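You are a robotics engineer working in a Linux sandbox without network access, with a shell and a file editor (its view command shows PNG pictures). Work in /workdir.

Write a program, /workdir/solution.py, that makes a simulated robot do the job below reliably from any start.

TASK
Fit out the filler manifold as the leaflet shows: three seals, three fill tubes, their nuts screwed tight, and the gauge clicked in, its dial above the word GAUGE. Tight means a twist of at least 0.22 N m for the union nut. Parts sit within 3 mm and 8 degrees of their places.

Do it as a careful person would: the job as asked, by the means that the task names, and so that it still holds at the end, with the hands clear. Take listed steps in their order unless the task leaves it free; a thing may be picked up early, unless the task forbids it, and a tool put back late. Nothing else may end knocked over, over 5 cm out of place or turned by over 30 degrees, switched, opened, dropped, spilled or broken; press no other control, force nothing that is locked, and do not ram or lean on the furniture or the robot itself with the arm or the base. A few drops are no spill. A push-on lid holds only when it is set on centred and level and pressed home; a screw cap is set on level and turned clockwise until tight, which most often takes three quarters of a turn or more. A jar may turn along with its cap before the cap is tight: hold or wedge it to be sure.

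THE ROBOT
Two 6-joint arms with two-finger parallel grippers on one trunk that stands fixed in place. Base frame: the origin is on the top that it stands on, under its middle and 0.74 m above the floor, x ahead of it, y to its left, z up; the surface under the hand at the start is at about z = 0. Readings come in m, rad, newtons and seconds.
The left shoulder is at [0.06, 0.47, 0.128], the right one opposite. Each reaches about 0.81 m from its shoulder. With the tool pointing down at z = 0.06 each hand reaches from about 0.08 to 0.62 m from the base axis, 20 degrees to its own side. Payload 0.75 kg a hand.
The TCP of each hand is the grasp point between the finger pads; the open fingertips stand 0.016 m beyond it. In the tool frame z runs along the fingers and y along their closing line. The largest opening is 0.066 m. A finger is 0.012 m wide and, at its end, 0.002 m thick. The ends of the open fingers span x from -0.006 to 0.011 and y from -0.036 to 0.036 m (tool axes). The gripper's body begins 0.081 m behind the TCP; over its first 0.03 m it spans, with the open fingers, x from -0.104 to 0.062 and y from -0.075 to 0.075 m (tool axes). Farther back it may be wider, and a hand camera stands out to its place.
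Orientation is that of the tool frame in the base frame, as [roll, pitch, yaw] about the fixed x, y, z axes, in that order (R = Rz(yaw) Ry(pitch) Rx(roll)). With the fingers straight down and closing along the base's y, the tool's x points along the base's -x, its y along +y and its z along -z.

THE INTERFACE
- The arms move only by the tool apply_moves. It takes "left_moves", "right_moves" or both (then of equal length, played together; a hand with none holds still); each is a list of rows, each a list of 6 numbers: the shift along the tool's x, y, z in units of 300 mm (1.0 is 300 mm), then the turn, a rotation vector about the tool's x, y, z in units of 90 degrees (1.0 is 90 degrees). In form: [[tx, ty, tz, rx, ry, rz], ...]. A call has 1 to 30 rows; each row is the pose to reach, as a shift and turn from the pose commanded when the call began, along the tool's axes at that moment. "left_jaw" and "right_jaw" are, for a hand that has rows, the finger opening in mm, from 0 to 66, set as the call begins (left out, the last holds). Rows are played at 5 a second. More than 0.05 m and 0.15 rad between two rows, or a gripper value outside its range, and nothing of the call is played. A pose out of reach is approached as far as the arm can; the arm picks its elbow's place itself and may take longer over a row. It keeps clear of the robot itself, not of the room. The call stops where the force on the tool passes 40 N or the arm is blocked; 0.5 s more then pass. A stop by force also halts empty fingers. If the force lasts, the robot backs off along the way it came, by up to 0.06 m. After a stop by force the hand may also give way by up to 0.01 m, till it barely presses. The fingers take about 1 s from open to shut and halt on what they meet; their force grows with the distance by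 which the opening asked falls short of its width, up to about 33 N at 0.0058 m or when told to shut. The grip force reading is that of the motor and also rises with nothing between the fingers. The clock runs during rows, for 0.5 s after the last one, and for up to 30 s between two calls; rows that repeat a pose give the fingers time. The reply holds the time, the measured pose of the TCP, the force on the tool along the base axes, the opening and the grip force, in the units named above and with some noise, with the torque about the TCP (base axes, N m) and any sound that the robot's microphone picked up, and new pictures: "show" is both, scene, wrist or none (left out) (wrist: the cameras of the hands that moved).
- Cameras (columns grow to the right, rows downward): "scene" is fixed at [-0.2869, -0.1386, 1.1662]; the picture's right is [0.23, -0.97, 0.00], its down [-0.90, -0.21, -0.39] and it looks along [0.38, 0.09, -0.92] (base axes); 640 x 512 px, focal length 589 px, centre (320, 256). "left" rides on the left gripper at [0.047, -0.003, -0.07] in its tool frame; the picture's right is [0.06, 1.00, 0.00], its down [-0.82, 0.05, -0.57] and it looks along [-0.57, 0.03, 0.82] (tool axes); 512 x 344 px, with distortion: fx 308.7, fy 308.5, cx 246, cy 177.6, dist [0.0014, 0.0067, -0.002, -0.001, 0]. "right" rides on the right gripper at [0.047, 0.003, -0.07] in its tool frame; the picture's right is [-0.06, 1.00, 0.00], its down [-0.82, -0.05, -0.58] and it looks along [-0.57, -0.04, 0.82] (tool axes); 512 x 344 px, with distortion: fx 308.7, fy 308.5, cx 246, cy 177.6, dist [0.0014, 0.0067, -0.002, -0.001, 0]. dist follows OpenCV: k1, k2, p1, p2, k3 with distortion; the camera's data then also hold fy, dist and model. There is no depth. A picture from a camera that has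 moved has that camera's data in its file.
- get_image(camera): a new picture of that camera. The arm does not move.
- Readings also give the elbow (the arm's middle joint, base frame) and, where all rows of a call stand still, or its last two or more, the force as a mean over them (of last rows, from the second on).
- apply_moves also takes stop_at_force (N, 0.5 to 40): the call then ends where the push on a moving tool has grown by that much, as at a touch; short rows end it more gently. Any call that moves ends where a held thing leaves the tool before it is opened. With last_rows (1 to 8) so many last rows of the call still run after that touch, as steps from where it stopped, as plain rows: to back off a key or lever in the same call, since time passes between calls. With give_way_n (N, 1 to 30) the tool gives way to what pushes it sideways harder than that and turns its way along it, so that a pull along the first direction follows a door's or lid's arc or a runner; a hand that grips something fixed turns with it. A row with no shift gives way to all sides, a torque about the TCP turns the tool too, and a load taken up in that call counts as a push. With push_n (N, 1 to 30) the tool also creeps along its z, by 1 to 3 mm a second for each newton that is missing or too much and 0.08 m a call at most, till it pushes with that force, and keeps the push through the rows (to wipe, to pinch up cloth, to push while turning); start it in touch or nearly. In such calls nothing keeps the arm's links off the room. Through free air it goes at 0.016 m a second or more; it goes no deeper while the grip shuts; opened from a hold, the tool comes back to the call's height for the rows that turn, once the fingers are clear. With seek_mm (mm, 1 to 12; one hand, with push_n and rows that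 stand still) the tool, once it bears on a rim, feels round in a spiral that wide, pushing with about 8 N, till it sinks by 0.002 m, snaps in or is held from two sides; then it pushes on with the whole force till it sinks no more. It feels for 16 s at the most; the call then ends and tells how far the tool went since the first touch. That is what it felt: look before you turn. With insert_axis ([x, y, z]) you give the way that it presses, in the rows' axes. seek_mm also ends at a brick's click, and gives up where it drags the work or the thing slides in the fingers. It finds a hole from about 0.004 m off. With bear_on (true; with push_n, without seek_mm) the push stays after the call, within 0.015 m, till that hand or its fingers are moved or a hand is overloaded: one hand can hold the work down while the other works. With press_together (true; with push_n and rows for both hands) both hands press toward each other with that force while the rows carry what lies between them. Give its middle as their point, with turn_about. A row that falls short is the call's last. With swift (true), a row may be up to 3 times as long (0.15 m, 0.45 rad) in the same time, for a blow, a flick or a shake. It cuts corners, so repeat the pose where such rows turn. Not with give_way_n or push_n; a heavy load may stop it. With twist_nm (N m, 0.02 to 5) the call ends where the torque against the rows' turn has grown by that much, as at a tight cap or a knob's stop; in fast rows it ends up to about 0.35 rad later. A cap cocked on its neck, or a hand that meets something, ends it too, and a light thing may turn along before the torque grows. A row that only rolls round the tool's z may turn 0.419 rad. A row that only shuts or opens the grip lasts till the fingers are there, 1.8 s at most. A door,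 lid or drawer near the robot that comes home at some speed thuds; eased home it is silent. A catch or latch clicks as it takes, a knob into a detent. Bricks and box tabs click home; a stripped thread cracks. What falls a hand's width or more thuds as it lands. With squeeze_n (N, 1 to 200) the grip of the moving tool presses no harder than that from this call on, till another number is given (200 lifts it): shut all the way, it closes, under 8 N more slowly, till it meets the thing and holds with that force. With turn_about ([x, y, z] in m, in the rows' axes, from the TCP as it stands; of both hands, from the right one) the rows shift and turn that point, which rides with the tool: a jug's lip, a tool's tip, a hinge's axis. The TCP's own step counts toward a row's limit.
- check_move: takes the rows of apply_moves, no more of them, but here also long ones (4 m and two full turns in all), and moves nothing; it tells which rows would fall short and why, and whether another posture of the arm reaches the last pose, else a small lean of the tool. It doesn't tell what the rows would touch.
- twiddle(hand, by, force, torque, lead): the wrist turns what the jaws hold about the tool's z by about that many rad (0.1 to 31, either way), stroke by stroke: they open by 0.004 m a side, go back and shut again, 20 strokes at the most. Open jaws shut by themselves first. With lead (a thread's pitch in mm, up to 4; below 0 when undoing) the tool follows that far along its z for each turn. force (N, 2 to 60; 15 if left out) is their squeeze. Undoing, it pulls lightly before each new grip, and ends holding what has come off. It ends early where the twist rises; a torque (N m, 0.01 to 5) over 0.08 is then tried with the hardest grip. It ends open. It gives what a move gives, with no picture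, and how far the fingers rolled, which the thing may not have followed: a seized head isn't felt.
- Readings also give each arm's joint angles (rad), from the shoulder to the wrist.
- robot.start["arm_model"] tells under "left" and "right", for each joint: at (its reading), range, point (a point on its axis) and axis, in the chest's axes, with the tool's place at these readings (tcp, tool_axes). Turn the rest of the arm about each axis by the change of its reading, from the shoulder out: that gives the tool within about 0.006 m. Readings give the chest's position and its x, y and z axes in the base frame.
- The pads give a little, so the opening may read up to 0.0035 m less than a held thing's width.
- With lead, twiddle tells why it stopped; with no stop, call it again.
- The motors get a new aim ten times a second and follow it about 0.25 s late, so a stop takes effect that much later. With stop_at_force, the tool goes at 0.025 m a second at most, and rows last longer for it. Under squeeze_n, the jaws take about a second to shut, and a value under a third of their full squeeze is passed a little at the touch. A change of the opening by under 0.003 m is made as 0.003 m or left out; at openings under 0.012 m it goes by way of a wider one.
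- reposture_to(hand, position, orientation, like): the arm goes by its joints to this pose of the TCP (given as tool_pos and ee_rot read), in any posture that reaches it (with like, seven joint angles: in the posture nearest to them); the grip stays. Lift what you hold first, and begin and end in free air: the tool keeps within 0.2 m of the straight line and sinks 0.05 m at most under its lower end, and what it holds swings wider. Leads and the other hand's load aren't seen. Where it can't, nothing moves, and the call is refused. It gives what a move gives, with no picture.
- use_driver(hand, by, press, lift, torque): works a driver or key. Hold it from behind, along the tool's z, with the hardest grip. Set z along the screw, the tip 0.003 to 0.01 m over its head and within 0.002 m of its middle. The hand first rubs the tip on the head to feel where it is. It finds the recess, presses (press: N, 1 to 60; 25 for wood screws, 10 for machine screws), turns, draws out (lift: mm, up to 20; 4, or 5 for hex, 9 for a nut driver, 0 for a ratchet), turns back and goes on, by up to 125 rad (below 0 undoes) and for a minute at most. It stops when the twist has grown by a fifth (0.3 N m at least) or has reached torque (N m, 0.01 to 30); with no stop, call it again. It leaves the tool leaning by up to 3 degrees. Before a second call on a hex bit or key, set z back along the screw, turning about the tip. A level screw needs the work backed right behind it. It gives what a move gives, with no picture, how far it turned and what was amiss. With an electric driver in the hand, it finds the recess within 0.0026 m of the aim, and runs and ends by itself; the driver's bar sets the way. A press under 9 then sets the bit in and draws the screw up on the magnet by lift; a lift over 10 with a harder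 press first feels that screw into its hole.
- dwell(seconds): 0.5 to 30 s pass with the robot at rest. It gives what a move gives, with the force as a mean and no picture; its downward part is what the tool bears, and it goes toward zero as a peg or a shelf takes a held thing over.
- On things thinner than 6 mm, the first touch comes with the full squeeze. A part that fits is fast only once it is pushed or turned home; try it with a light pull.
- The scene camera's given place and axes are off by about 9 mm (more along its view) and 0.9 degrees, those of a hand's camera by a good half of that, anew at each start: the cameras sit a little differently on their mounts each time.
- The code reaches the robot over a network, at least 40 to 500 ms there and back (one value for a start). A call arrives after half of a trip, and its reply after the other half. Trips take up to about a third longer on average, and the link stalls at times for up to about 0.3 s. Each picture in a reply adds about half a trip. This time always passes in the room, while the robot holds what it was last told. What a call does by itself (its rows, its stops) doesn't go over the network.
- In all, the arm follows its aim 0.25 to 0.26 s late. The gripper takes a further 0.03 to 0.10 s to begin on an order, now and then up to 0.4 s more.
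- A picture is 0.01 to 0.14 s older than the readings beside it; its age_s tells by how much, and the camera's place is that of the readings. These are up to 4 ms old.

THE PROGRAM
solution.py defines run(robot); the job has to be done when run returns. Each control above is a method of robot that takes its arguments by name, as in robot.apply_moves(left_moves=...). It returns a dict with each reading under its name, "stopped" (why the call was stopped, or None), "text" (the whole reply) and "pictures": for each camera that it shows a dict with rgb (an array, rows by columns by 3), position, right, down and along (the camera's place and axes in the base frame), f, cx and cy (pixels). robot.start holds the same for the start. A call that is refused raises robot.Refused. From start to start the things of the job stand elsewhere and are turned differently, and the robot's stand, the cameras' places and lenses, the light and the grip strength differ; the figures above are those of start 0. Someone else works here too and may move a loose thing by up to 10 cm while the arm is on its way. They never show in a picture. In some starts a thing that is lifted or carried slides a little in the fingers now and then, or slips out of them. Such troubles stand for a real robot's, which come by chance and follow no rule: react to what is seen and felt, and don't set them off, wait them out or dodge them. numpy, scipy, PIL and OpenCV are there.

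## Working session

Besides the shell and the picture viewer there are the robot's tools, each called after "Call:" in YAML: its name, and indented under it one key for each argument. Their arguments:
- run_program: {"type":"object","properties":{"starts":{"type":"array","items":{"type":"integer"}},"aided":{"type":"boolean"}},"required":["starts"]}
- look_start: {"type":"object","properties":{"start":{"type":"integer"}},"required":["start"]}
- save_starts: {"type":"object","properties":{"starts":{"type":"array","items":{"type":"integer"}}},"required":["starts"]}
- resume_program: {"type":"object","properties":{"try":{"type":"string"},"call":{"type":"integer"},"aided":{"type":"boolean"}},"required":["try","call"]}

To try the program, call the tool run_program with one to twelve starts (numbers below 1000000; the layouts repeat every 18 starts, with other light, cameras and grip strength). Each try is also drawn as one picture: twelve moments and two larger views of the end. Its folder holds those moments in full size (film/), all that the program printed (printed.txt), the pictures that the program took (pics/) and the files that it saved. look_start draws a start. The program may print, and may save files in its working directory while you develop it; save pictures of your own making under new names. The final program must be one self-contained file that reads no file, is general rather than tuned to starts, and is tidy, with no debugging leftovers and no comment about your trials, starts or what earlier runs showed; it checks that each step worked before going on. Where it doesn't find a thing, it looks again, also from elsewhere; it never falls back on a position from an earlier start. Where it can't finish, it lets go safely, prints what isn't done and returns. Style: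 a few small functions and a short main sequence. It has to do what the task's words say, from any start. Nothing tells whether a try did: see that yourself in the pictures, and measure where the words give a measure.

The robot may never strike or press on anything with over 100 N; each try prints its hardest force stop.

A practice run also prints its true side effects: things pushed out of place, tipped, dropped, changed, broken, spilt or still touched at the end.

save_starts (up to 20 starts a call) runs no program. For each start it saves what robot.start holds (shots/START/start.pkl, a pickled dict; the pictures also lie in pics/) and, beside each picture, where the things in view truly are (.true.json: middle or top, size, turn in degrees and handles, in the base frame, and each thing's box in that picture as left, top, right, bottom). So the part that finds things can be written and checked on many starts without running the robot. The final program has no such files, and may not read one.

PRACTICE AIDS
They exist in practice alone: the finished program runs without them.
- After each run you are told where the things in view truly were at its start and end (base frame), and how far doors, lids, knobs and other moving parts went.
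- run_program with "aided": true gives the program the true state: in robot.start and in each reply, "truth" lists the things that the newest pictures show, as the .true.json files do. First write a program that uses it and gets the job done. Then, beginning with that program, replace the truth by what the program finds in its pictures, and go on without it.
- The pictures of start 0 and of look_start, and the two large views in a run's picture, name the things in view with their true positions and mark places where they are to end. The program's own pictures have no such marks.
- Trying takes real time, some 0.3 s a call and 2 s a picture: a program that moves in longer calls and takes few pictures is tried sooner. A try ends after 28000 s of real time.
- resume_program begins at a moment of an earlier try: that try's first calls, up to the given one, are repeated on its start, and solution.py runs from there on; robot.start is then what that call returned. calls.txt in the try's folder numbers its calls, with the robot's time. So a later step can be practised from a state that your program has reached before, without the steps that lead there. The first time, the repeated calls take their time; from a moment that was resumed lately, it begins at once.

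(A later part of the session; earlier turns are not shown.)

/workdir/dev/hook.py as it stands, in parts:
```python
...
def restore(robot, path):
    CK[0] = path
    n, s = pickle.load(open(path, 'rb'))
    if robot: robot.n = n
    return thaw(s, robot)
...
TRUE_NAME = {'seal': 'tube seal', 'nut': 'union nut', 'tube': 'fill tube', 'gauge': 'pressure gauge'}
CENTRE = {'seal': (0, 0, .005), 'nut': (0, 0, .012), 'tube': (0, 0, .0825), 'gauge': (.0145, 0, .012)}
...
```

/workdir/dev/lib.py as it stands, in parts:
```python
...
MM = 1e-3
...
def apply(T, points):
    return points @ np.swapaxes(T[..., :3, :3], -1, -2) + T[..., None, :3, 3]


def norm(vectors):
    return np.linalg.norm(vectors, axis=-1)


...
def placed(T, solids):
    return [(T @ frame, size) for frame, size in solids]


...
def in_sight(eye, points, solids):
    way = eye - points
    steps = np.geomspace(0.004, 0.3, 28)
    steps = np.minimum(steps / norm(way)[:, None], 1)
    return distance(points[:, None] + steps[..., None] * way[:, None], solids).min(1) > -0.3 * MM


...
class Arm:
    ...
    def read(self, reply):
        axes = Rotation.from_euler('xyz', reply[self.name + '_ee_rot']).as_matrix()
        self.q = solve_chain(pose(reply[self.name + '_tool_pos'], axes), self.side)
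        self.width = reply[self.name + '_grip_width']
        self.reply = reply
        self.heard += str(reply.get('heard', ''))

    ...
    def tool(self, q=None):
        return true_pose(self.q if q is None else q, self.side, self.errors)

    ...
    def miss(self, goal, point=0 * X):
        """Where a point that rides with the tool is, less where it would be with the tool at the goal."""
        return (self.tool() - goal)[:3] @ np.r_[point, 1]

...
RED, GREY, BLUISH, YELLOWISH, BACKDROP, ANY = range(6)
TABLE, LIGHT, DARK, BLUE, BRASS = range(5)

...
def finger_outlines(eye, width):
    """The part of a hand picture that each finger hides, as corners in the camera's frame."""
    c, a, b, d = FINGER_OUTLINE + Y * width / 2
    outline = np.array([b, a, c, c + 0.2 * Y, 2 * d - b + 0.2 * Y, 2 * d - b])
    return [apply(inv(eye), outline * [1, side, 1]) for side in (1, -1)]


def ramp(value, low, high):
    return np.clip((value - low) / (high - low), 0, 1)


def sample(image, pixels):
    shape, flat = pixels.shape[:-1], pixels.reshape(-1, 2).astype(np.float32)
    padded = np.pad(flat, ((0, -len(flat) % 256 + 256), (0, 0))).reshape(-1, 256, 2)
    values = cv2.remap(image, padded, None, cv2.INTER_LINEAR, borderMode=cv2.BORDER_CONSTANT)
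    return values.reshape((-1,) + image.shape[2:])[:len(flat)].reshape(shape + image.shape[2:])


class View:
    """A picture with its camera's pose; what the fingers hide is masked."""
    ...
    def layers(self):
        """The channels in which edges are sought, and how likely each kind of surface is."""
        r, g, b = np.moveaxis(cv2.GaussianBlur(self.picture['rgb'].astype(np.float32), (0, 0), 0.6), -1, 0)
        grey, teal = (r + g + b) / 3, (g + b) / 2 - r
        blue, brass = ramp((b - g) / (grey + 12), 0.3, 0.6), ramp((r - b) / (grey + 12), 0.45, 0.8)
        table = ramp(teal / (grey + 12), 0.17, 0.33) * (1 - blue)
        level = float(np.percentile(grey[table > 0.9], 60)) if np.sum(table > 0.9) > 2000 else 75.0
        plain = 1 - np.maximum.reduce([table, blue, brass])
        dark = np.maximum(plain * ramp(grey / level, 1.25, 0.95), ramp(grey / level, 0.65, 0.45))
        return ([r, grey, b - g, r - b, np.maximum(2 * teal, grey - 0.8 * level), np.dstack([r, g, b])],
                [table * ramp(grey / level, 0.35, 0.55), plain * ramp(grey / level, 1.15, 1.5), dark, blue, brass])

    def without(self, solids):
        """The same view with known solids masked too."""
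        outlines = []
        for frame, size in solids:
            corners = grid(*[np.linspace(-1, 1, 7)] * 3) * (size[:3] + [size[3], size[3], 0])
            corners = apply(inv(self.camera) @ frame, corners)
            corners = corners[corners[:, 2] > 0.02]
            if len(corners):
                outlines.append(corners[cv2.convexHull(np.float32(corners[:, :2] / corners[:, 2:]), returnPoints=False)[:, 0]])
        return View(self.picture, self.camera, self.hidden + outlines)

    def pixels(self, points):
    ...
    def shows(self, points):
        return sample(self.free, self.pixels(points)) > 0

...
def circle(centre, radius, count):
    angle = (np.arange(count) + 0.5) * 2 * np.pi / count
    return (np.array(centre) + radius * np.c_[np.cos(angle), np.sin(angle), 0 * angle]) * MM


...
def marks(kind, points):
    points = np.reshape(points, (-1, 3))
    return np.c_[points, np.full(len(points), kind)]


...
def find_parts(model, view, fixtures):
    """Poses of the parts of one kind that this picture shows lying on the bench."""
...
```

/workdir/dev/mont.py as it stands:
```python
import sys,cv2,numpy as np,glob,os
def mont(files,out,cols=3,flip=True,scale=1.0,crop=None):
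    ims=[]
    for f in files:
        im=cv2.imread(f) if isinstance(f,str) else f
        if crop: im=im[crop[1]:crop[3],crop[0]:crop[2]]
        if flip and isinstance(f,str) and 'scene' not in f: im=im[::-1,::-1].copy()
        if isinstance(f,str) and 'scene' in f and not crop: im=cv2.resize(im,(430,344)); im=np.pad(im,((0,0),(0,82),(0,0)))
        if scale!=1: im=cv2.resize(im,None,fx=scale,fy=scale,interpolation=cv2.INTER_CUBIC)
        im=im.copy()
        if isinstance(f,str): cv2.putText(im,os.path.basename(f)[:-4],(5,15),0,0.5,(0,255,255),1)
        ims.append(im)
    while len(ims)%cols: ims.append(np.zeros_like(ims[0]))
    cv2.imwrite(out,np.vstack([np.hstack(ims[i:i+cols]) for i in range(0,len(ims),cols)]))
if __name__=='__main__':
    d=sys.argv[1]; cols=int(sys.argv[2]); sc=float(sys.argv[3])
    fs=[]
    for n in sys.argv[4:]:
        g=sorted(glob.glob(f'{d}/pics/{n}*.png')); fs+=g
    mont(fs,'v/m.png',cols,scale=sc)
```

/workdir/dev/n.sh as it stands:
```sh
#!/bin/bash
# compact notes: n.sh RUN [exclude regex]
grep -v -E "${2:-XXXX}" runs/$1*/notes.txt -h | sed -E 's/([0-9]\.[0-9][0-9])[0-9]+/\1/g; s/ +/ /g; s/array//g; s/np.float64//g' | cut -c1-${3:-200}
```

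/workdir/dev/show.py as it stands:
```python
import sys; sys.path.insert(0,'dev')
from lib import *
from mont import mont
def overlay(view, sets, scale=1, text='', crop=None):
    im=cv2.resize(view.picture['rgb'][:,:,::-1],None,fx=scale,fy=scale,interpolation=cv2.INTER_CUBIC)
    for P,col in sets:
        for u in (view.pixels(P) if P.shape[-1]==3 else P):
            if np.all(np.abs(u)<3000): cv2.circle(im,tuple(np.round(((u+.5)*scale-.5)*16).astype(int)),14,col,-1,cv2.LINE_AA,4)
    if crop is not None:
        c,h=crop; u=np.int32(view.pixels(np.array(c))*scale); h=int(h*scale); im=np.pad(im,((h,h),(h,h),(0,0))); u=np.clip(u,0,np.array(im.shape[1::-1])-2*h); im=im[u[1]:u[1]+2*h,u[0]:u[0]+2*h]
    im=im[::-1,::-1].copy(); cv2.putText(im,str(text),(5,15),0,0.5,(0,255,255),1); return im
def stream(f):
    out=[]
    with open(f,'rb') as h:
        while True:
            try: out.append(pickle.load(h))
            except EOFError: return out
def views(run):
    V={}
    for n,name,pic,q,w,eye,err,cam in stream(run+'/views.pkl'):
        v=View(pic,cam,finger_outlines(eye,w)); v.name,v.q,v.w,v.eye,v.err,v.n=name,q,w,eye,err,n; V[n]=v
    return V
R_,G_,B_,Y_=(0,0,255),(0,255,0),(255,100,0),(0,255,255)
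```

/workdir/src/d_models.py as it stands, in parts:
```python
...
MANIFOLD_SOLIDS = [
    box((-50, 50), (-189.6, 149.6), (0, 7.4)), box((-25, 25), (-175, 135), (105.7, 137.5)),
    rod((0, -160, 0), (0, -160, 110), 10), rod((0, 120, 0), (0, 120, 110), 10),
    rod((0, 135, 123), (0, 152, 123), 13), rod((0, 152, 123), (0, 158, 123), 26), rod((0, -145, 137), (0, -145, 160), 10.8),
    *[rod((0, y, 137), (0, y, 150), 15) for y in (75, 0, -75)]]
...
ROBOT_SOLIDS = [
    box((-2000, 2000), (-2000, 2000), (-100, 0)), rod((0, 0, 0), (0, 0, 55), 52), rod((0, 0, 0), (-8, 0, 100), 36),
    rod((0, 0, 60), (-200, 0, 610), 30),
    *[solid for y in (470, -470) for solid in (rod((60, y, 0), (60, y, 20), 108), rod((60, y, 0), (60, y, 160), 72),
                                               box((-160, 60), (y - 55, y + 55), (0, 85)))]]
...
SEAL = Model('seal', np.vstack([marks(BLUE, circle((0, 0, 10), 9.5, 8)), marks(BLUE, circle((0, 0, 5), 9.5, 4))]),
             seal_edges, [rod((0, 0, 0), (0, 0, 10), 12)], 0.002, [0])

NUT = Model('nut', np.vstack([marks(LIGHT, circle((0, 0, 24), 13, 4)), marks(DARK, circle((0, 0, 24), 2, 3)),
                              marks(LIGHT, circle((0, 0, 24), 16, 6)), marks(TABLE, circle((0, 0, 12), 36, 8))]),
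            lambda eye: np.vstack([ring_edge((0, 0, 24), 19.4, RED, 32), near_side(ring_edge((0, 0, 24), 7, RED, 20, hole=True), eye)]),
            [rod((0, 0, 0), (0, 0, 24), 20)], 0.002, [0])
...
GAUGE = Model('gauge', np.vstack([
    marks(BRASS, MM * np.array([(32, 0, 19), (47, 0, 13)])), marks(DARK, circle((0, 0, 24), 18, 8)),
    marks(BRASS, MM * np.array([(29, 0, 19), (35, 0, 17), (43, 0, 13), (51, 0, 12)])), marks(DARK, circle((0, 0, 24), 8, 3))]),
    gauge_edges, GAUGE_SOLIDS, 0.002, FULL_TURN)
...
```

```bash
cd /workdir; for s in 1 2; do echo "#### $s"; dev/n.sh 026_start$s 'sight|solve|settle|  sink|  down|CHECK|\] eye|fixture|survey|^ |drift' 150 | sed 's/TRUE (//' | cut -c1-140; done
```

```text
#### 1
[0] ===== finding the manifold and the parts
[77] ===== the seal of head 1
[77] plan seal -0.64 left pitch 0.00 [0.86 0.24 1.99 0.00 0.91 2.12] [1.21 0.26 1.43 0. 1.45 2.12 ]
[80] again seal 0.97 0.86 [ 0.14 -0.19 0.92 -0.13 0.99 25.57]
[81] again seal 0.97 0.83 [-0.10 0.01 0.27 0.08 1.14 -6.80]
[85] shut 0.02 [ 0.28 -0.66 0.43]
[86] in hand 1.0 [ 0.42 -0.05 0.09 2.37 -40.87 0.87] w 0.02 ([ 0.3, -0.5, -0.4]), 1)
[87] in hand 1.0 [ 0.01 0.01 0.14 2.7 -7.80 1.13] w 0.02 ([-0.2, -0.9, -0.2]), 2)
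[92] down [-0.25 -0.57 -0.00]
[95] seated? 0.98 [ 0.34 0.41 1.49 121.53 -30.49 -0. ]
[95] TROUBLE fit_seal the seal did not sit in its recess
[96] plan seal -1.15 left pitch 0.0 [ 1.21 0.27 1.41 -0.00 1.46 0.03] [ 1.21 0.26 1.42 -0.00 1.45 0.03]
[97] again seal 0.59 1 [ 0.4 0.11 -0.10 0.01 1.13 20.43]
[98] again seal 0.61 1 [ 2.37 0.28 3.01 0.61 0.65 -9.25]
[102] shut 0.02 [0.26 0.59 2.07]
[103] in hand 0.97 [ -0.50 -0.05 0.70 -1.61 -153.31 -1.03] w 0.02 ([ 0.8, -0.4, -1.8]), 7)
[104] in hand 1.0 [ -0.12 0.03 0.49 1.90 -15.23 1.06] w 0.02 ([ 2.6, -0. , -1.5]), 2)
[108] down [-0.08 0.75 -1.70]
[111] seated? 0.95 [-0.16 0.02 0.10 40.9 27.40 0. ]
[111] ===== the seal of head 3
[111] plan seal -1.03 left pitch 24.06 [ 1.44 0.20 2.13 0.50 0.52 -1.01] [ 1.23 0.52 1.08 0.21 1.18 -0.51]
[113] again seal 0.97 0.86 [ 1.60 0.01 2.20 -1.68 5.48 -8.39]
[114] again seal 0.95 0.84 [ 0.26 -0.23 0.02 -0.91 6.24 7.5 ]
[118] shut 0.02 [-0.43 -1.02 0.69]
[119] in hand 0.94 [ -0.31 -0.27 0.51 -0.97 -30.46 1.00] w 0.02 ([ 0. , -0.8, -0.5]), 0)
[120] in hand 0.94 [ -0.27 0.09 0.71 -2.13 -10.92 0.69] w 0.02 ([ 1.3, 1.1, -0.1]), 2)
[130] down [-0.01 0.36 -0.39]
[133] seated? 0.86 [ -0.93 0.34 -1.98 -15.61 89.58 -0. ]
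[133] ===== the seal of head 2
[155] plan seal -0.85 left pitch 12.15 [ 1.77 0.20 2.07 -0.22 0.72 0.96] [ 1.31 0.39 1.24 -0.12 1.33 0.67]
[159] again seal 0.95 0.78 [-0.21 0.31 1.89 -1.38 2.56 1.78]
[160] again seal 0.95 0.80 [ 0.75 0.25 0.69 -2.57 4.31 51.53]
[165] shut 0.02 [0.15 0.32 0.69]
[166] in hand 0.97 [ -0.57 -0.12 0.97 11.57 -35.47 -3.70] w 0.02 ([-0.7, -0. , -0.2]), 0)
[167] in hand 1.0 [-0.02 0.00 0.15 5.27 -7.99 -2.71] w 0.02 ([-0.1, 1.6, -0.6]), 2)
[170] down [-0.65 -0.06 0.65]
[173] seated? 0.92 [ 0.10 0.16 0.17 -5.26 46.03 0. ]
[173] ===== the tube of head 3
[173] plan tube -1.03 left pitch 44.99 [ 0.54 -0.63 2.55 0.64 0.60 2.25] [1.15 0.32 1.49 0.62 0.73 2.24]
[174] again tube 0.69 1 [ 1.78 -0.03 0.03 1.54 -7.12 -24.69]
[175] again tube 0.72 1 [ -0.26 0.60 0.14 3.30 0.02 -39.70]
[179] shut 0.01 [ 0.12 -0.53 1.26]
[180] in hand 0.76 [ 0.73 0.34 -1.00 -17.89 1.72 -15.82] w 0.01 ([-0.6, -0.7, 0.5]), 0)
[181] in hand 0.84 [ 0.11 0.32 0.34 -7.97 2.71 -7.94] w 0.01 ([-1.2, -2.4, 1.4]), 1)
[190] entered [0. 0. 0.]
[200] down [ 0.92 0.09 -0.25]
[202] ===== the tube of head 2
[202] plan tube -0.90 left pitch 30.0 [ 1.35 -0.57 2.40 -0.49 1.07 -1.90] [ 1.40 0.21 1.54 -0.39 1.01 -2.25 ]
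[205] again tube 0.68 1 [ 0.34 -0.00 -0.17 -0.00 -2.57 47.72]
[206] again tube 0.70 1 [ -0.16 -0.35 -0.14 -1.71 3.40 -21.62]
[209] shut 0.01 [-0.06 -0.05 -0.55]
[210] in hand 0.71 [ -0.27 0.14 0.48 -10.87 -3.08 -2.89] w 0.01 ([-0.3, 0.4, 1.3]), 0)
[211] in hand 0.48 [-1.43 0.21 2.19 -7.06 -5.78 -4.69] w 0.01 ([-0. , -0.4, 1.1]), 0)
[220] entered [0. 0. 0.]
[229] down [-1.56 1.21 -1.42]
[231] ===== the tube of head 1
[231] plan tube -0.66 left pitch 14.99 [ 0.99 -0.53 2.31 0.24 1.25 2.02] [1.10 0.14 1.57 0.22 1.29 2.14]
[234] again tube 0.69 1 [-1.07 -0.14 -0.11 0.01 4.65 63.78]
[235] again tube 0.59 1 [ -1.67 0.27 -0.26 4.07 7.12 -91.63]
[238] shut 0.01 [0.11 0.27 0.27]
[239] in hand 0.59 [-0.56 0.19 -0.33 -7.93 -1.37 -2.73] w 0.01 ([-0.5, -0.8, 0.6]), 0)
[240] in hand 0.54 [ 0.11 -0.25 -1.08 6.34 0.77 2.89] w 0.01 ([-1.3, -1.2, 0.2]), 1)
[249] entered [0. 0. 0.]
[259] down [-0.06 2.52 -1.36]
[261] ===== setting the nut of head 1
[261] plan nut -0.56 right pitch 24.03 [ 1.42 -0.01 2.43 0.62 0.58 -1.53] [ 1.21 0.48 1.14 0.25 1.19 -0.75]
[264] again nut 0.92 0.88 [ 1.53 -0.97 0.08 -0.14 3.74 -0.4 ]
[265] again nut 0.90 0.82 [-0.22 -0.15 -0.74 0.98 4.39 -0.12]
[268] shut 0.03 [-0.99 0.93 -0.02]
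[269] in hand 0.72 [-0.17 0.08 0.01 11.87 -2.02 -5.24] w 0.03 ([ 0.2, 0.1, -0.5]), 0)
[270] in hand 0.81 [ 0.11 -0.07 -0.11 -8.05 -3.04 3.47] w 0.03 ([ 1.8, 0.4, -0.3]), 1)
[279] entered [0. 0. 0.]
[284] down [-0.29 0.40 1.76]
[286] ===== tightening the nut of head 1
[299] stroke 5.19 [0.05, 0.03, 0.04, 0.06]
[310] stroke 5.19 [0.05, 0.12, 0.09, 0.08]
[323] stroke 5.19 [0.02, 0.06, 0.05, 0.07]
[334] stroke 3.86 [0.05, 0.05, 0.33]
[342] stroke 0.04 [0.49]
[342] tight 3.10 0.49
[343] ===== setting the nut of head 3
[343] plan nut -0.15 right pitch 0.12 [ 0.84 -0.01 2.35 -0.03 0.78 2.59] [ 1.21 0.19 1.52 -0.03 1.41 2.62 ]
[345] again nut 0.85 0.76 [-0.74 -0.13 0.54 -0.08 -0.37 0.00]
[346] again nut 0.82 0.79 [-0.22 -0.02 -0.07 1.80 2.73 -0.32]
[349] shut 0.03 [ 0.09 0.49 -1.04]
[350] in hand 0.73 [ -0.69 -0.08 0.39 -1.24 -22.13 0.02] w 0.03 ([-0.9, 0.5, 0.4]), 0)
[351] in hand 0.43 [ 0.12 -0.14 0.83 13.90 -34.19 0.55] w 0.03 ([-0.4, -1.2, 4.4]), 4)
[359] entered [0. 0. 0.]
[363] down [-0.99 -0.24 3.62]
[365] ===== tightening the nut of head 3
[378] stroke 5.19 [0.05, 0.07, 0.06, 0.07]
[390] stroke 5.19 [0.03, 0.09, 0.06, 0.02]
[405] stroke 5.19 [0.07, 0.09, 0.06, 0.08]
[414] apply_moves TEXT ['stopped in row 3 (right hand): the held thing left the tool; the commanded pose is now the measured one'] stopped i
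[414] TROUBLE tighten_nut the right arm was held up: stopped in row 3 (right hand): the held thing left the tool; the commanded pose is now 
[415] apply_moves TEXT ['stopped in row 3 (right hand): the held thing left the tool; the commanded pose is now the measured one'] stopped i
[428] stroke 3.08 [0.15, 0.1, 0.37]
[436] stroke 0.03 [0.58]
[436] tight 0.49 0.58
[437] ===== setting the nut of head 2
[437] TROUBLE fit_nut no arm can take the nut
[438] TROUBLE fit_nut no arm can take the nut
[439] TROUBLE fit_nut no arm can take the nut
[440] TROUBLE fit_nut no arm can take the nut
[440] TROUBLE fit_nut no arm can take the nut
[442] real 1146.14 cpu 33.36
#### 2
[0] ===== finding the manifold and the parts
[55] ===== the seal of head 1
[55] plan seal -0.63 left pitch 0.03 [ 0.78 0.46 1.62 -0.03 1.03 0.08] [ 1.23 0.27 1.41 -0.03 1.44 0.00]
[57] again seal 0.97 0.93 [ 0.60 0.15 1.09 0.55 0.58 19.28]
[58] again seal 0.97 0.92 [ 0.11 -0.04 -0.07 0.08 0.40 -24.7 ]
[63] shut 0.02 [-0.48 -0.60 0.58]
[64] in hand 0.97 [ 0.18 -0.00 -0.58 -6.31 -40.22 -1.47] w 0.02 ([-0.7, 0.6, 0.1]), 0)
[65] in hand 1.0 [-0.05 -0.00 0.09 5.25 0.89 -1.16] w 0.02 ([0.7, 0.3, 0.4]), 2)
[69] down [-0.07 -0.32 0.24]
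[72] seated? 0.95 [-0.34 0.28 -0.16 40.59 44.09 -0. ]
[72] ===== the seal of head 3
[72] plan seal -0.83 right pitch 11.98 [ 1.52 0.81 1.01 0.00 1.12 -0.05] [ 1.18 0.06 1.71 -0.00 1.17 -0.04]
[75] again seal 0.0 0.0 [11.03 7.95 0.00 0. 0. 0. ]
[75] TROUBLE fit_seal the seal is not where it was
[76] plan seal -1.04 left pitch 24.00 [ 1.50 0.09 2.28 0.59 0.66 -1.60] [ 1.22 0.55 1.01 0.24 1.24 -0.74]
[80] again seal 1.0 0.84 [ 0.95 0.00 1.32 -0.76 4.70 -11.71]
[81] again seal 0.92 0.74 [ 0.56 0.14 0.24 0.58 5.53 -55.09]
[85] shut 0.02 [ 0.29 -1.53 1.39]
[86] in hand 0.91 [ -2.85 -0.12 1.30 -24.07 -26.53 8.68] w 0.02 ([-3.6, -0.4, 1.2]), 2)
[87] in hand 0.91 [ 0.02 -0.03 0.23 0.05 -12.41 0.79] w 0.02 ([-1.4, -0.7, 0.8]), 2)
[92] down [ 0.71 0.96 -2.3 ]
[95] seated? 0.60 [-0.07 -0.32 -2.04 48.11 35.63 0. ]
[95] ===== the seal of head 2
[124] TROUBLE fit_seal no seal was found
[133] plan seal -0.66 left pitch 0.11 [ 1.69 0.07 2.25 -0.02 0.80 -2.64] [ 1.28 0.52 1.02 -0.03 1.58 -2.73]
[135] again seal 0.95 0.95 [ 0.47 1.29 1.41 -0.03 0.81 -9.24]
[136] again seal 1.0 0.95 [ 0.36 0.00 0.38 0.73 0.64 -5.47]
[139] shut 0.02 [ 1.14 -0.05 -1.14]
[140] in hand 1.0 [ 0.45 0.10 0.15 6.30 -52.13 0.40] w 0.02 ([-0.1, 0.4, -0.8]), 0)
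[141] in hand 1.0 [-0.04 -0.05 -0.03 -7.07 29.94 0.87] w 0.02 ([-0.5, 0.9, -0.4]), 3)
[144] down [ 0.34 -0.05 0.83]
[147] seated? 0.95 [ -0.44 0.31 0.11 -25.15 38.33 -0. ]
[147] ===== the tube of head 3
[147] plan tube -1.05 left pitch 44.99 [ 0.27 -0.21 2.24 0.78 1.29 1.18] [1.13 0.38 1.40 0.68 0.87 2.01]
[149] again tube 0.69 1 [ 1.30 0.17 0.07 0.99 -8.47 19.22]
[150] again tube 0.66 1 [ 1.07 0.83 -0.02 4.38 -5.04 -19.52]
[156] shut 0.01 [-0.07 -0.52 0.53]
[157] in hand 0.86 [ 0.41 -0.02 -0.53 -0.97 5.90 -0.91] w 0.01 ([ 0.2, -0.8, -0. ]), 0)
[158] in hand 0.86 [ 0.44 0.05 -0.80 -5.41 6.16 -5.25] w 0.01 ([0.1, 2.4, 1.1]), 1)
[225] entered [-4.63 1.24 0. ]
[227] carry trouble the tube stuck on its way in 0.01
[230] in hand 0.48 [ 3.05 0.06 -5.57 0.10 -0.13 1.27] w 0.01 ([-6.4, 0.1, -7.5]), 9)
[236] entered [0. 0. 0.]
[241] down [ 0.64 7.46 -1.51]
[243] TROUBLE fit_tube the tube stuck on its way in
[244] plan tube -1.05 left pitch 45.77 [ 0.27 -0.21 2.24 0.79 1.29 1.17] [1.13 0.38 1.40 0.68 0.87 2.01]
[245] again tube 0.10 1 [-3.53 0.14 0.10 -0.27 2.23 16.50]
[245] TROUBLE fit_tube the tube is not where it was
[246] plan tube -1.05 left pitch 44.99 [ 0.39 -0.24 2.27 0.70 1.44 1.04] [1.13 0.38 1.40 0.68 0.87 2.01]
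[247] again tube 0.81 1 [-0.35 0.81 0.04 6.43 2.59 54.65]
[248] again tube 0.68 1 [ 0.09 0.49 0.06 2.88 -0.04 9.4 ]
[252] shut 0.01 [ 0.10 -0.68 0.24]
[253] in hand 0.86 [ 0.72 0.13 -1.67 -7.66 5.59 -8.74] w 0.01 ([-0.4, -0.2, 0.3]), 0)
[254] in hand 0.8 [ 0.37 0.37 -0.86 -17.22 7.48 -20.85] w 0.01 ([-0.4, 1.7, 1.1]), 0)
[260] entered [0. 0. 0.]
[270] down [ 0.37 0.60 -1.08]
[272] ===== the tube of head 2
[272] plan tube -0.90 left pitch 29.99 [ 1.74 -0.57 2.40 -0.57 1.23 -1.59] [ 1.45 0.26 1.47 -0.49 1.09 -2.07]
[275] again tube 0.55 1 [ 0.63 0.04 -0.12 -1.14 -3.18 105.15]
[276] again tube 0.61 1 [ 0.81 0.15 0.03 1.58 -6.29 91.5 ]
[281] shut 0.01 [-0.39 0.41 -0.08]
[282] in hand 0.65 [-1.11 0.01 2.92 -5.90 -1.50 -2.79] w 0.01 ([-0. , 0.6, 0.9]), 0)
[283] in hand 0.76 [ 0.21 0.02 0.50 -6.74 2.94 -3.71] w 0.01 ([-1.1, 1.2, -0.1]), 1)
[289] entered [0. 0. 0.]
[298] down [-1.73 1.36 -1.01]
[300] ===== the tube of head 1
[324] TROUBLE fit_tube no tube was found
[351] TROUBLE fit_tube no tube was found
[375] TROUBLE fit_tube no tube was found
[394] TROUBLE fit_tube no tube was found
[421] TROUBLE fit_tube no tube was found
[423] real 1171.55 cpu 41.66
```

```bash
cd /workdir; X='sight|solve|settle|  sink|  down|CHECK|\] eye|fixture|survey|^ |drift'; echo 3; dev/n.sh 026_start3 "$X" 120 | grep -E "seated|TROUBLE|tube" | head -20; echo 4; dev/n.sh 026_start4 "$X" 120 | grep -E "seated|TROUBLE|tube|shut" | head -30;  echo 5; dev/n.sh 026_start5 "$X" 120 | grep -E "seated|TROUBLE|nut|entered|stroke|tight"; echo 6;  dev/n.sh 026_start6 "$X" 120 | head -14; grep shut runs/026_start*/notes.txt | awk '{print $3}' | tr '\n' ' '
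```

```text
3
[66] seated? 0.84 [ -0.43 -0.04 1.51 -39.82 60.66 -0. ]
[66] TROUBLE fit_seal the seal did not sit in its recess
[83] seated? 0.95 [-0.90 0.45 -0.44 27.21 49.16 -0. ]
[104] seated? 0.98 [ 0.21 -0.20 -0.35 -26.99 57.45 -0. ]
[120] seated? 0.98 [-0.11 -0.44 1.08 25.74 -8.03 -0. ]
[120] ===== the tube of head 3
[120] plan tube -1.26 left pitch 44.99 [ 1.58 -0.80 2.62 -0.40 0.61 -2.46 ] [ 1.39 0.43 1.30 -0.34 0.68 -2.53]
[124] again tube 0.30 1 [-6.60 -1.67 -0.03 -0.08 2.13 49.1 ]
[124] TROUBLE fit_tube the tube is not where it was
[125] plan tube -1.26 left pitch 44.99 [ 1.43 -0.67 2.57 -0.61 0.66 -2.11] [ 1.39 0.43 1.30 -0.34 0.68 -2.53]
[126] again tube 0.18 1 [ -0.71 6.51 -0.04 -2.62 3.02 -43.57]
[126] TROUBLE fit_tube the tube is not where it was
[127] plan tube -1.25 left pitch 44.99 [ 1.18 -0.55 2.50 -0.61 0.57 -2.16] [ 1.39 0.43 1.30 -0.34 0.68 -2.53]
[128] again tube 0.20 1 [ 2.04 5.26 -0.03 -0.51 0.91 24.62 ]
[128] TROUBLE fit_tube the tube is not where it was
[149] TROUBLE fit_tube no tube was found
[176] TROUBLE fit_tube no tube was found
4
[85] shut 0.02 [ 0.51 -0.13 0.85]
[93] seated? 0.91 [-0.57 0.44 0.01 29.52 21.85 0. ]
[99] shut 0.02 [-0.14 0.85 -1.23]
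[107] seated? 0.79 [ -0.35 -0.81 0.80 25.68 -68.90 -0. ]
[141] TROUBLE fit_seal no seal was found
[167] TROUBLE fit_seal no seal was found
[194] TROUBLE fit_seal no seal was found
[221] TROUBLE fit_seal no seal was found
[247] shut 0.02 [ 0.86 -0.94 0.50]
[259] seated? 0.93 [ -0.12 0.03 0.31 -39.23 18.08 0. ]
[259] ===== the tube of head 3
[259] plan tube -1.20 left pitch 44.99 [ 0.24 -0.18 2.21 0.82 1.36 1.20] [1.09 0.38 1.39 0.74 0.94 2.02]
[261] again tube 0.70 1 [ 2.66 0.59 -0.19 4.52 -13.31 -74.19 ]
[262] again tube 0.64 1 [ 0.58 0.35 -0.10 3.05 -3.47 25.09]
[265] shut 0.02 [ 0.28 -0.26 -0.04]
[266] TROUBLE fit_tube the fingers missed the tube
[267] plan tube -1.20 left pitch 45.96 [ 0.23 -0.15 2.19 0.83 1.39 1.15] [1.09 0.38 1.39 0.74 0.94 2.02]
[268] again tube 0.77 1 [ 1.47 -0.37 -0.30 -1.42 -8.91 -164.88]
[269] again tube 0.73 1 [ 1.15 -0.56 -0.25 -2.18 -4.84 -10.43]
[272] shut 0.02 [ 0.51 0.25 -0.23]
[273] TROUBLE fit_tube the fingers missed the tube
[274] plan tube -1.20 left pitch 46.71 [ 0.23 -0.15 2.19 0.84 1.39 1.14] [1.09 0.38 1.39 0.74 0.94 2.02]
[275] again tube 0.70 1 [ 0.28 1.03 -0.17 0.85 -2.76 -94.43]
[276] again tube 0.70 1 [ 0.61 -0.54 0.01 -2.21 -2.59 5.52]
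[280] shut 0.02 [0.45 0.21 0.04]
[281] TROUBLE fit_tube the fingers missed the tube
[282] plan tube -1.20 left pitch 47.00 [ 0.22 -0.18 2.24 0.87 1.34 1.19] [1.09 0.38 1.39 0.74 0.94 2.02]
[283] again tube 0.77 1 [-0.27 0.75 -0.10 1.36 0.60 23.94]
[284] again tube 0.77 1 [ 0.49 0.08 -0.07 -1.13 -0.17 19.55]
[287] shut 0.02 [ 0.00 -0.10 -0.97]
5
[14] TROUBLE get_ready the left hand camera did not find the manifold
[106] seated? 0.88 [ -0.38 0.19 -0.24 -56.27 44.21 -0. ]
[124] seated? 0.91 [ -0.13 0.34 1.54 -24.40 26.55 0. ]
[124] TROUBLE fit_seal the seal did not sit in its recess
[143] seated? 0.95 [-0.39 -0.44 0.54 -0.54 43.99 -0. ]
[159] TROUBLE fit_seal the fingers missed the seal
[170] TROUBLE fit_seal the fingers missed the seal
[188] seated? 0.92 [ 0.37 -0.21 -0.25 -29.75 63.83 -0. ]
[204] entered [0. 0. 0.]
[231] entered [0. 0. 0.]
[255] entered [0. 0. 0.]
[266] ===== setting the nut of head 1
[266] plan nut -0.18 right pitch 0.04 [ 0.88 0.48 1.59 0.03 1.04 -2.62] [ 1.36 0.47 1.07 0.03 1.55 -2.65]
[270] again nut 0.95 0.61 [-0.19 -0.28 0.16 0.17 1.26 -0.02]
[271] again nut 1.0 0.63 [ 0.25 0.16 -0.00 0.34 2.85 0.05]
[287] entered [0. 0. 0.]
[291] ===== tightening the nut of head 1
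[307] stroke 5.19 [0.06, 0.1, 0.05, 0.07]
[320] stroke 5.19 [0.06, 0.01, 0.08, 0.06]
[331] stroke 5.18 [0.05, 0.06, 0.08, 0.08]
[342] stroke 3.86 [0.09, 0.02, 0.35]
[356] stroke 0.28 [0.19, 0.16, 0.06, 0.31, 0.36, 0.44]
[356] tight 3.13 0.44
[357] ===== setting the nut of head 3
[357] plan nut -0.15 right pitch 0.08 [ 0.78 -0.10 2.46 0.04 0.76 -2.37] [ 1.28 -0.02 1.79 0.03 1.34 -2.38]
[361] again nut 1.0 0.63 [0.14 0.20 0.06 0.54 0.61 0.02]
[362] again nut 0.92 0.65 [-0.16 0.03 -0.07 0.67 3.01 -0.11]
[374] entered [0. 0. 0.]
[381] ===== tightening the nut of head 3
[392] stroke 5.19 [0.06, 0.06, 0.04, 0.09]
[403] stroke 5.19 [0.13, 0.03, 0.1, 0.04]
[414] stroke 5.19 [0.04, 0.08, 0.01, 0.09]
[424] stroke 3.87 [0.04, 0.08, 0.31]
[439] stroke 0.34 [0.34, 0.22, 0.03, 0.18, 0.28, 0.35, 0.39, 0.43]
[439] tight 3.14 0.43
[440] ===== setting the nut of head 2
[440] plan nut -0.17 right pitch 0.03 [ 2.02 -0.13 2.49 0.03 0.76 2.71 ] [1.32 0.20 1.49 0.03 1.41 2.72]
[443] again nut 0.90 0.52 [-0.15 0.16 0.27 0.25 -0.24 0.16]
[443] TROUBLE fit_nut the nut is not where it was
[446] plan nut -0.17 right pitch 0.12 [ 2.02 -0.14 2.5 0.02 0.75 2.71] [1.32 0.20 1.49 0.03 1.41 2.72]
[447] again nut 0.87 0.57 [ 0.02 -0.36 0.53 0.46 0.49 0.06]
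[447] TROUBLE fit_nut the nut is not where it was
[449] plan nut -0.17 right pitch 0.04 [ 2.02 -0.13 2.49 0.03 0.75 2.71 ] [1.32 0.20 1.49 0.03 1.41 2.72]
[450] again nut 0.95 0.48 [-0.20 0.42 0.62 -0.10 -0.36 0.30]
[450] TROUBLE fit_nut the nut is not where it was
[453] plan nut -0.17 right pitch 0.08 [ 2.02 -0.13 2.49 0.02 0.75 2.71] [1.32 0.20 1.49 0.03 1.41 2.72]
[454] again nut 0.95 0.50 [-0.21 0.29 0.69 0.20 0.01 0.20]
[454] TROUBLE fit_nut the nut is not where it was
[457] plan nut -0.17 right pitch 0.10 [ 2.02 -0.13 2.49 0.02 0.75 2.71] [1.32 0.20 1.49 0.03 1.41 2.72]
[458] again nut 0.92 0.56 [0.02 0.26 0.86 0.15 0.31 0.54]
[458] TROUBLE fit_nut the nut is not where it was
6
[0] ===== finding the manifold and the parts
[75] ===== the seal of head 1
[75] plan seal -0.62 left pitch 0.01 [ 1.52 0.68 1.23 -0.06 1.20 0.32 ] [ 1.24 0.28 1.40 -0.07 1.44 0.40]
[78] again seal 0.89 0.84 [-0.52 -0.15 1.34 -0.66 0.95 9.47]
[79] again seal 0.93 0.86 [ 0.17 0.09 0.32 -1.15 0.85 -2.60]
[82] shut 0.02 [ 0.16 -0.23 0.06]
[83] in hand 1.0 [ 0.08 -0.07 0.33 -5.64 -50.76 2.39] w 0.02 TRUE (([-1.2, -0.2, -0.5]), 1)
[84] in hand 1.0 [ 0.05 0.01 0.02 -4.49 -1.36 -2.07] w 0.02 TRUE (([-1.4, 0.2, 0.1]), 3)
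[87] down [ 0.16 -0.25 0.29]
[90] seated? 0.97 [-0.39 0.40 0.37 -1.41 33.43 -0. ]
[90] ===== the seal of head 3
[90] plan seal -0.65 right pitch 0.02 [ 1.39 -0.07 2.43 0.00 0.80 -2.54] [ 1.19 0.19 1.52 0.00 1.44 -2.56]
[93] again seal 0.95 0.14 [ 0.58 0.36 1.89 -0.4 1.12 9.74]
[93] TROUBLE fit_seal the seal is not where it was
0.0232 0.0236 0.0232 0.0229 0.0115 0.0115 0.0115 0.0394 0.0381 0.0234 0.0229 0.0234 0.0114 0.0116 0.0116 0.0235 0.0257 0.0238 0.0231 0.023 0.0234 0.023 0.0224 0.0227 0.0227 0.0227 0.0227 0.0235 0.0231 0.0231 0.0 0.0 0.0231 0.0112 0.0116 0.0116 0.0394 0.0391 0.023 
```

```bash
cd /workdir; dev/n.sh 026_start5 'solve|settle|  sink|  down|CHECK|fixture|survey|^ |drift' 130 | awk -F'[][]' '($2<=14)||($2>=143 && $2<=171)' ; python3 - <<'E'
import sys; sys.path.insert(0,'dev')
from show import *
ims=[]
for run,ns in (('6',[93]),('5',[450,153,154]),('4',[262]),('3',[124]),('2',[158,75])):
    V=views('runs/026_start'+run)
    for n in ns:
        n=min(V,key=lambda k:abs(k-n)); ims.append(overlay(V[n],[],1,run+':'+str(n)))
ims.append(cv2.imread('runs/026_start2/film/11'+[f for f in os.listdir('runs/026_start2/film') if f.startswith('11')][0][2:])[:344,:512])
mont(ims,'v/m.png',3,scale=1)
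E
```

```text
[0] ===== finding the manifold and the parts
[6] eye left 0.95 [-0.36 -2.62 -0.02 1.32 12.97 -4.12]
[6] sight left 0 0 None
[7] sight left 0 0 None
[8] sight left 2 0.54 [150.19 -21.82 3.55 -2.83 21.39 -22.37]
[11] sight left 2 0.16 [ 10.93 -163.01 -16.97 19.84 -137.15 1597.51 ]
[14] sight left 0 0 None
[14] TROUBLE get_ready the left hand camera did not find the manifold
[143] seated? 0.95 [-0.39 -0.44 0.54 -0.54 43.99 -0. ]
[143] ===== the seal of head 2
[147] plan seal -0.87 left pitch 11.99 [ 1.02 -0.37 2.73 -0.26 0.79 1.57] [ 1.42 0.56 0.95 -0.13 1.51 0.87 ]
[150] again seal 0.98 0.81 [ 0.27 -1.33 1.65 -0.39 4.17 12.47]
[151] again seal 1.0 0.81 [ 0.20 -0.16 0.56 -0.27 3.31 51.98]
[158] shut 0.0 [ 0.22 1.5 34.83]
[159] TROUBLE fit_seal the fingers missed the seal
[160] plan seal -0.87 left pitch 12.40 [ 1.03 -0.32 2.68 -0.24 0.87 1.97] [ 1.42 0.56 0.95 -0.13 1.51 0.87 ]
[161] again seal 0.97 0.78 [ 0.50 0.32 0.15 -0.24 2.93 53.93]
[162] again seal 0.92 0.79 [ 0.09 -0.04 -0.41 -0.79 4.3 -33.82]
[169] shut 0.0 [-0.42 2.61 17.77]
[170] TROUBLE fit_seal the fingers missed the seal
[171] plan seal -0.87 left pitch 12.81 [ 1.05 -0.34 2.70 -0.26 0.85 1.85] [ 1.42 0.56 0.95 -0.13 1.51 0.87 ]
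```

View /workdir/v/m.png

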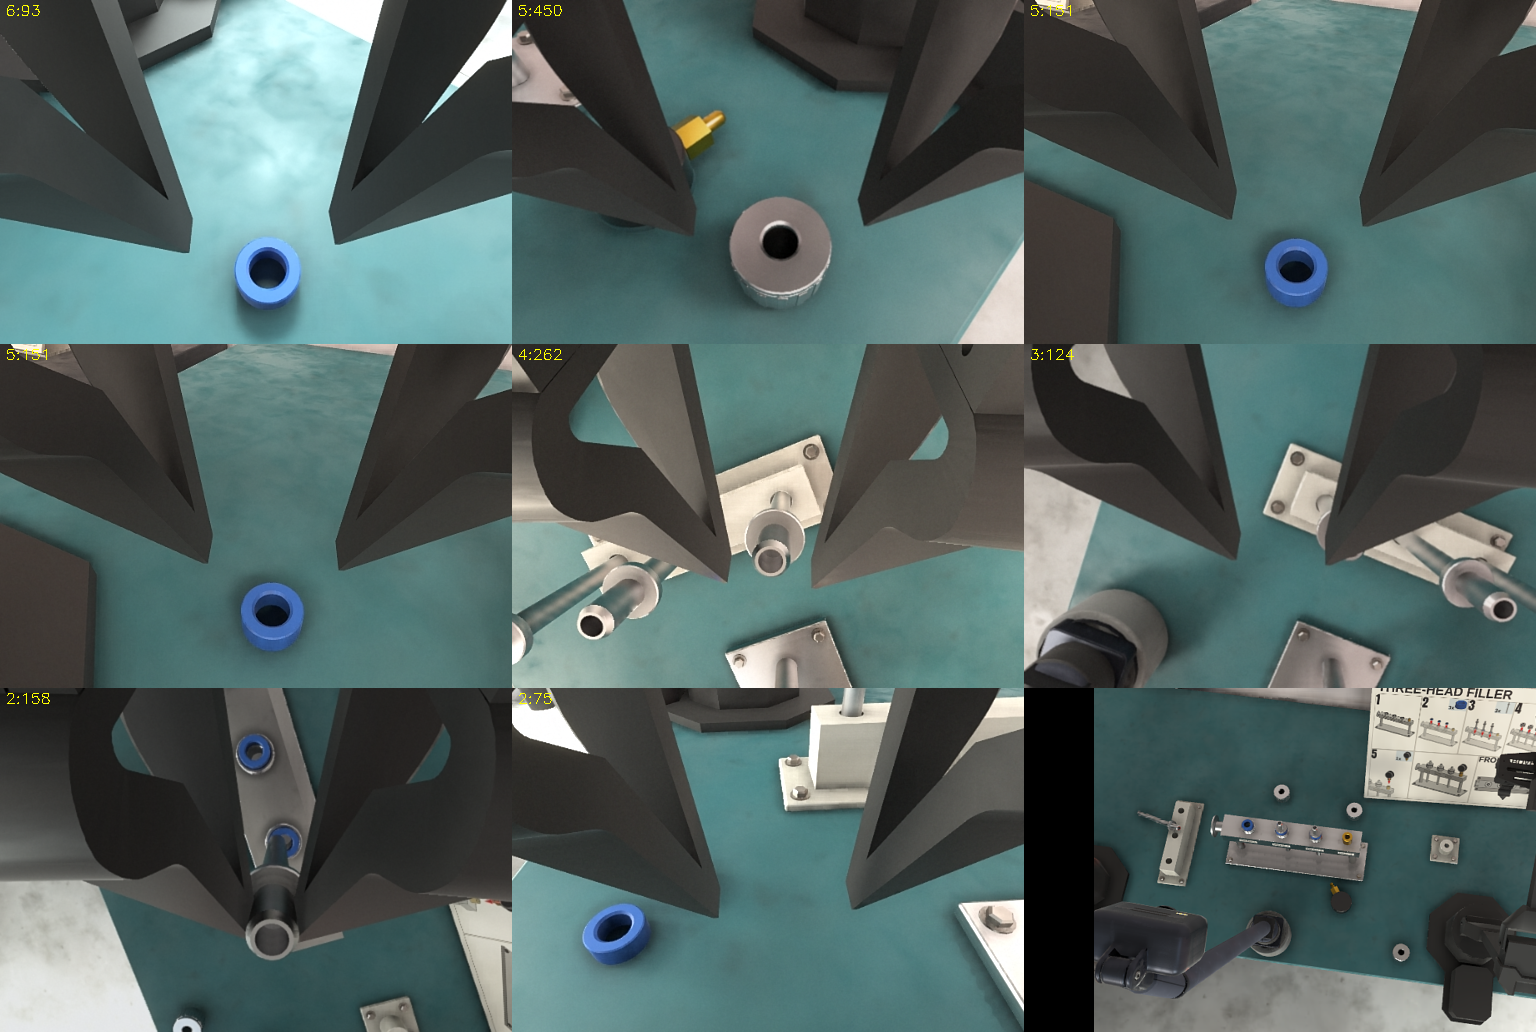

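```bash
cd /workdir; cat > dev/data.py <<'E'
import sys; sys.path.insert(0,'dev')
from show import *
import glob
def load(run):
    """views with the truth of the same call (base frame), and the last station."""
    V=views(run); C={n:r for n,_,_,r in stream(run+'/calls.pkl')}
    cks=sorted(glob.glob(run+'/s[0-9]*.ck'),key=os.path.getmtime)
    st=restore(None,cks[0]) if cks else None
    for n,v in V.items(): v.truth=C[n].get('truth') or [] if n in C else []
    return V,st
def offset(V,st):
    m=st.manifold[:3,3]; true=np.array([0.21,-0.01,0])+0.05*np.round((m-[0.21,-0.01,0])/0.05)
    return m-true
E
cat > dev/u4.py <<'E'
from data import *
rows={'seal':[],'nut':[],'table':[],'brass':[]}
for run in sorted(glob.glob('runs/026*')):
    V,st=load(run); off=offset(V,st); print(run,off/MM,len(V))
    loc={'seal':[],'nut':[],'table':[]}
    for n,v in V.items():
        if n<50: continue
        img=cv2.GaussianBlur(v.picture['rgb'].astype(np.float32),(0,0),0.6)
        for t in v.truth:
            c=np.array(t['centre'])+off
            if c[2]>0.02 or norm(c-v.camera[:3,3])>0.2: continue
            if t['name']=='tube seal': P=circle((0,0,5),9.5,8)+c; k='seal'
            elif t['name']=='union nut': P=circle((0,0,12),13,8)+c; k='nut'
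            else: continue
            Q=circle((0,0,0),45,8)+c*[1,1,0]
            if v.shows(P).all():
                loc[k].append(np.r_[n,np.median(sample(img,v.pixels(P)),0)])
                if v.shows(Q).sum()>2: loc['table'].append(np.r_[n,np.median(sample(img,v.pixels(Q[v.shows(Q)])),0)])
    for k in loc:
        if loc[k]:
            a=np.array(loc[k]); r,g,b=a[:,1:].T; grey=(r+g+b)/3
            f=lambda x:'%.2f..%.2f'%(x.min(),x.max())
            print('  ',k,len(a),'grey %d..%d'%(grey.min(),grey.max()),'b-g',f((b-g)/(grey+12)),'teal',f(((g+b)/2-r)/(grey+12)),'hue',f((b-g)/np.maximum(b-r,5)))
E
python3 dev/u4.py
```

```text
runs/026_start1 [-1.641 -0.131  0.   ] 109
   seal 8 grey 84..172 b-g 0.31..0.58 teal 0.30..0.57 hue 0.64..0.69
   nut 4 grey 182..249 b-g -0.02..0.00 teal -0.02..0.02 hue -0.97..0.03
   table 12 grey 63..134 b-g -0.01..0.01 teal 0.11..0.32 hue -0.05..0.04
runs/026_start2 [1.183 0.164 0.   ] 168
   seal 7 grey 82..148 b-g 0.49..0.59 teal 0.52..0.64 hue 0.63..0.66
   table 6 grey 74..94 b-g 0.00..0.03 teal 0.27..0.37 hue 0.01..0.07
runs/026_start3 [ 0.106 -0.043  0.   ] 90
   seal 9 grey 102..135 b-g 0.50..0.62 teal 0.52..0.68 hue 0.63..0.65
   table 9 grey 81..116 b-g 0.01..0.12 teal 0.29..0.42 hue 0.03..0.25
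runs/026_start4 [7.029 0.903 0.   ] 148
   seal 6 grey 103..133 b-g 0.49..0.53 teal 0.52..0.59 hue 0.62..0.64
   table 6 grey 94..125 b-g -0.04..-0.02 teal -0.01..0.30 hue -1.05..-0.08
runs/026_start5 [-0.569 -0.052  0.   ] 119
   seal 10 grey 85..107 b-g 0.47..0.55 teal 0.53..0.59 hue 0.59..0.66
   nut 11 grey 122..203 b-g -0.03..-0.02 teal -0.11..-0.08 hue -1.09..-0.75
   table 21 grey 76..112 b-g -0.02..0.01 teal 0.24..0.35 hue -0.09..0.02
runs/026_start6 [ 1.795 -1.313  0.   ] 50
   seal 3 grey 105..189 b-g 0.33..0.59 teal 0.48..0.63 hue 0.51..0.64
   table 3 grey 107..183 b-g 0.01..0.02 teal 0.31..0.38 hue 0.02..0.06
```

```bash
cd /workdir; cat > dev/u5.py <<'E'
from data import *
import collections
NAMES={'seal':SEAL,'nut':NUT,'gauge':GAUGE}
stat=collections.Counter(); miss=[]; false=[]; t0=time.time(); nv=0
for run in sorted(glob.glob(sys.argv[1])):
    V,st=load(run)
    if st is None: continue
    off=offset(V,st); hid=placed(st.manifold,MANIFOLD_SOLIDS)
    first=max(n for n,_ in [(0,0)]+[(int(l[1:l.index(']')]),0) for l in open(run+'/notes.txt') if 'sight' in l])
    for n,v in list(V.items())[::int(sys.argv[2])]:
        arm=st.left if v.name=='left' else st.right
        v=View(v.picture,arm.tool(v.q)@arm.eye,finger_outlines(arm.eye,v.w)); v.truth=V[n].truth
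        if v.w<0.06 and n<first: continue
        nv+=1
        for k,m in NAMES.items():
            true=[np.array(t['centre'])+off for t in v.truth if t['name']==TRUE_NAME[k]]
            got=[apply(T,np.array([CENTRE[k]]))[0] for T in find_parts(m,v,hid)]
            for c in true:
                ring=circle((0,0,0),{'seal':12,'nut':20,'gauge':35}[k],8)+c; d=norm(c-v.camera[:3,3])
                if c[2]<0.02 and d<0.55 and v.shows(ring).all() and in_sight(v.camera[:3,3],ring,st.fixtures+ROBOT_SOLIDS[1:]).all():
                    ok=any(norm(g-c)<0.012 for g in got); b=k+('<0.25' if d<0.25 else '<0.4' if d<0.4 else '<0.55')
                    stat[b,ok]+=1
                    if not ok: miss.append(overlay(v,[],2,'%s %s %d'%(run[-7:],k,n),(c,45)))
            for g in got:
                if not any(norm(g-c)<0.012 for c in true):
                    stat[k+' false',True]+=1; false.append(overlay(v,[],2,'F%s %s %d'%(run[-2:],k,n),(g,45)))
for b in sorted({b for b,_ in stat}): print(b,stat[b,True],'of',stat[b,True]+stat[b,False],end='; ')
print('\nviews',nv,'s/view',(time.time()-t0)/nv)
mont(miss[::max(1,len(miss)//24)][:24]+false[::max(1,len(false)//16)][:16],'v/m.png',8,scale=1)
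E
python3 - <<'E'
p='/workdir/src/c_vision.py'; s=open(p).read()
s=s.replace("TABLE, LIGHT, DARK, BLUE, BRASS = range(5)","TABLE, LIGHT, DARK, BLUE, BRASS, PALE = range(6)")
a=s.index("        grey, teal = (r + g + b) / 3"); b=s.index("    def without")
s=s[:a]+'''        grey, teal = (r + g + b) / 3, (g + b) / 2 - r
        blue = ramp((b - g) / (grey + 12), 0.15, 0.28) * ramp((b - g) / np.maximum(b - r, 5), 0.33, 0.48)
        brass, tint = ramp((r - b) / (grey + 12), 0.45, 0.8), teal / (grey + 12) * (1 - blue)
        bench = (tint > 0.15) & (grey > 40)
        typical, level = (np.median(tint[bench]), np.percentile(grey[bench], 60)) if bench.sum() > 2000 else (0.33, 75)
        table, shade = ramp(tint, 0.35 * float(typical), 0.75 * float(typical)), grey / float(level)
        plain = 1 - np.maximum.reduce([table, blue, brass])
        dark = np.maximum(plain * ramp(shade, 1.25, 0.95), ramp(shade, 0.65, 0.45))
        return ([r, grey, b - g, r - b, np.maximum(2 * teal, grey - 0.8 * float(level)), np.dstack([r, g, b])],
                [table * ramp(shade, 0.35, 0.55), plain * ramp(shade, 1.15, 1.5), dark, blue, brass, plain * ramp(shade, 0.8, 1.15)])

'''+s[b:]
open(p,'w').write(s)
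p='/workdir/src/d_models.py'; s=open(p).read()
s=s.replace("marks(LIGHT, circle((0, 0, 24), 13, 4))","marks(PALE, circle((0, 0, 24), 13, 4))").replace("marks(LIGHT, circle((0, 0, 24), 16, 6))","marks(PALE, circle((0, 0, 24), 16, 6))")
open(p,'w').write(s)
E
python3 dev/u5.py 'runs/026*' 3 > /tmp/old.txt & sleep 5; cat src/*.py dev/hook.py > dev/lib.py; wait; cat /tmp/old.txt; python3 dev/u5.py 'runs/026*' 3
```

```text
Traceback (most recent call last):
  File "/workdir/dev/u5.py", line 13, in <module>
    if v.w<0.06 and n<first: continue
       ^^^
AttributeError: 'View' object has no attribute 'w'
Traceback (most recent call last):
  File "/workdir/dev/u5.py", line 13, in <module>
    if v.w<0.06 and n<first: continue
       ^^^
AttributeError: 'View' object has no attribute 'w'
```

```bash
cd /workdir; sed -i 's/if v.w<0.06 and n<first/if V[n].w<0.06 and n<first/' dev/u5.py; python3 dev/u5.py 'runs/026*' 3
```

```text
gauge<0.4 4 of 5; gauge<0.55 18 of 24; nut false 24 of 24; nut<0.25 3 of 5; nut<0.4 22 of 22; nut<0.55 90 of 91; seal<0.25 11 of 11; seal<0.4 12 of 12; seal<0.55 67 of 70; 
views 230 s/view 0.1297710480897323
```

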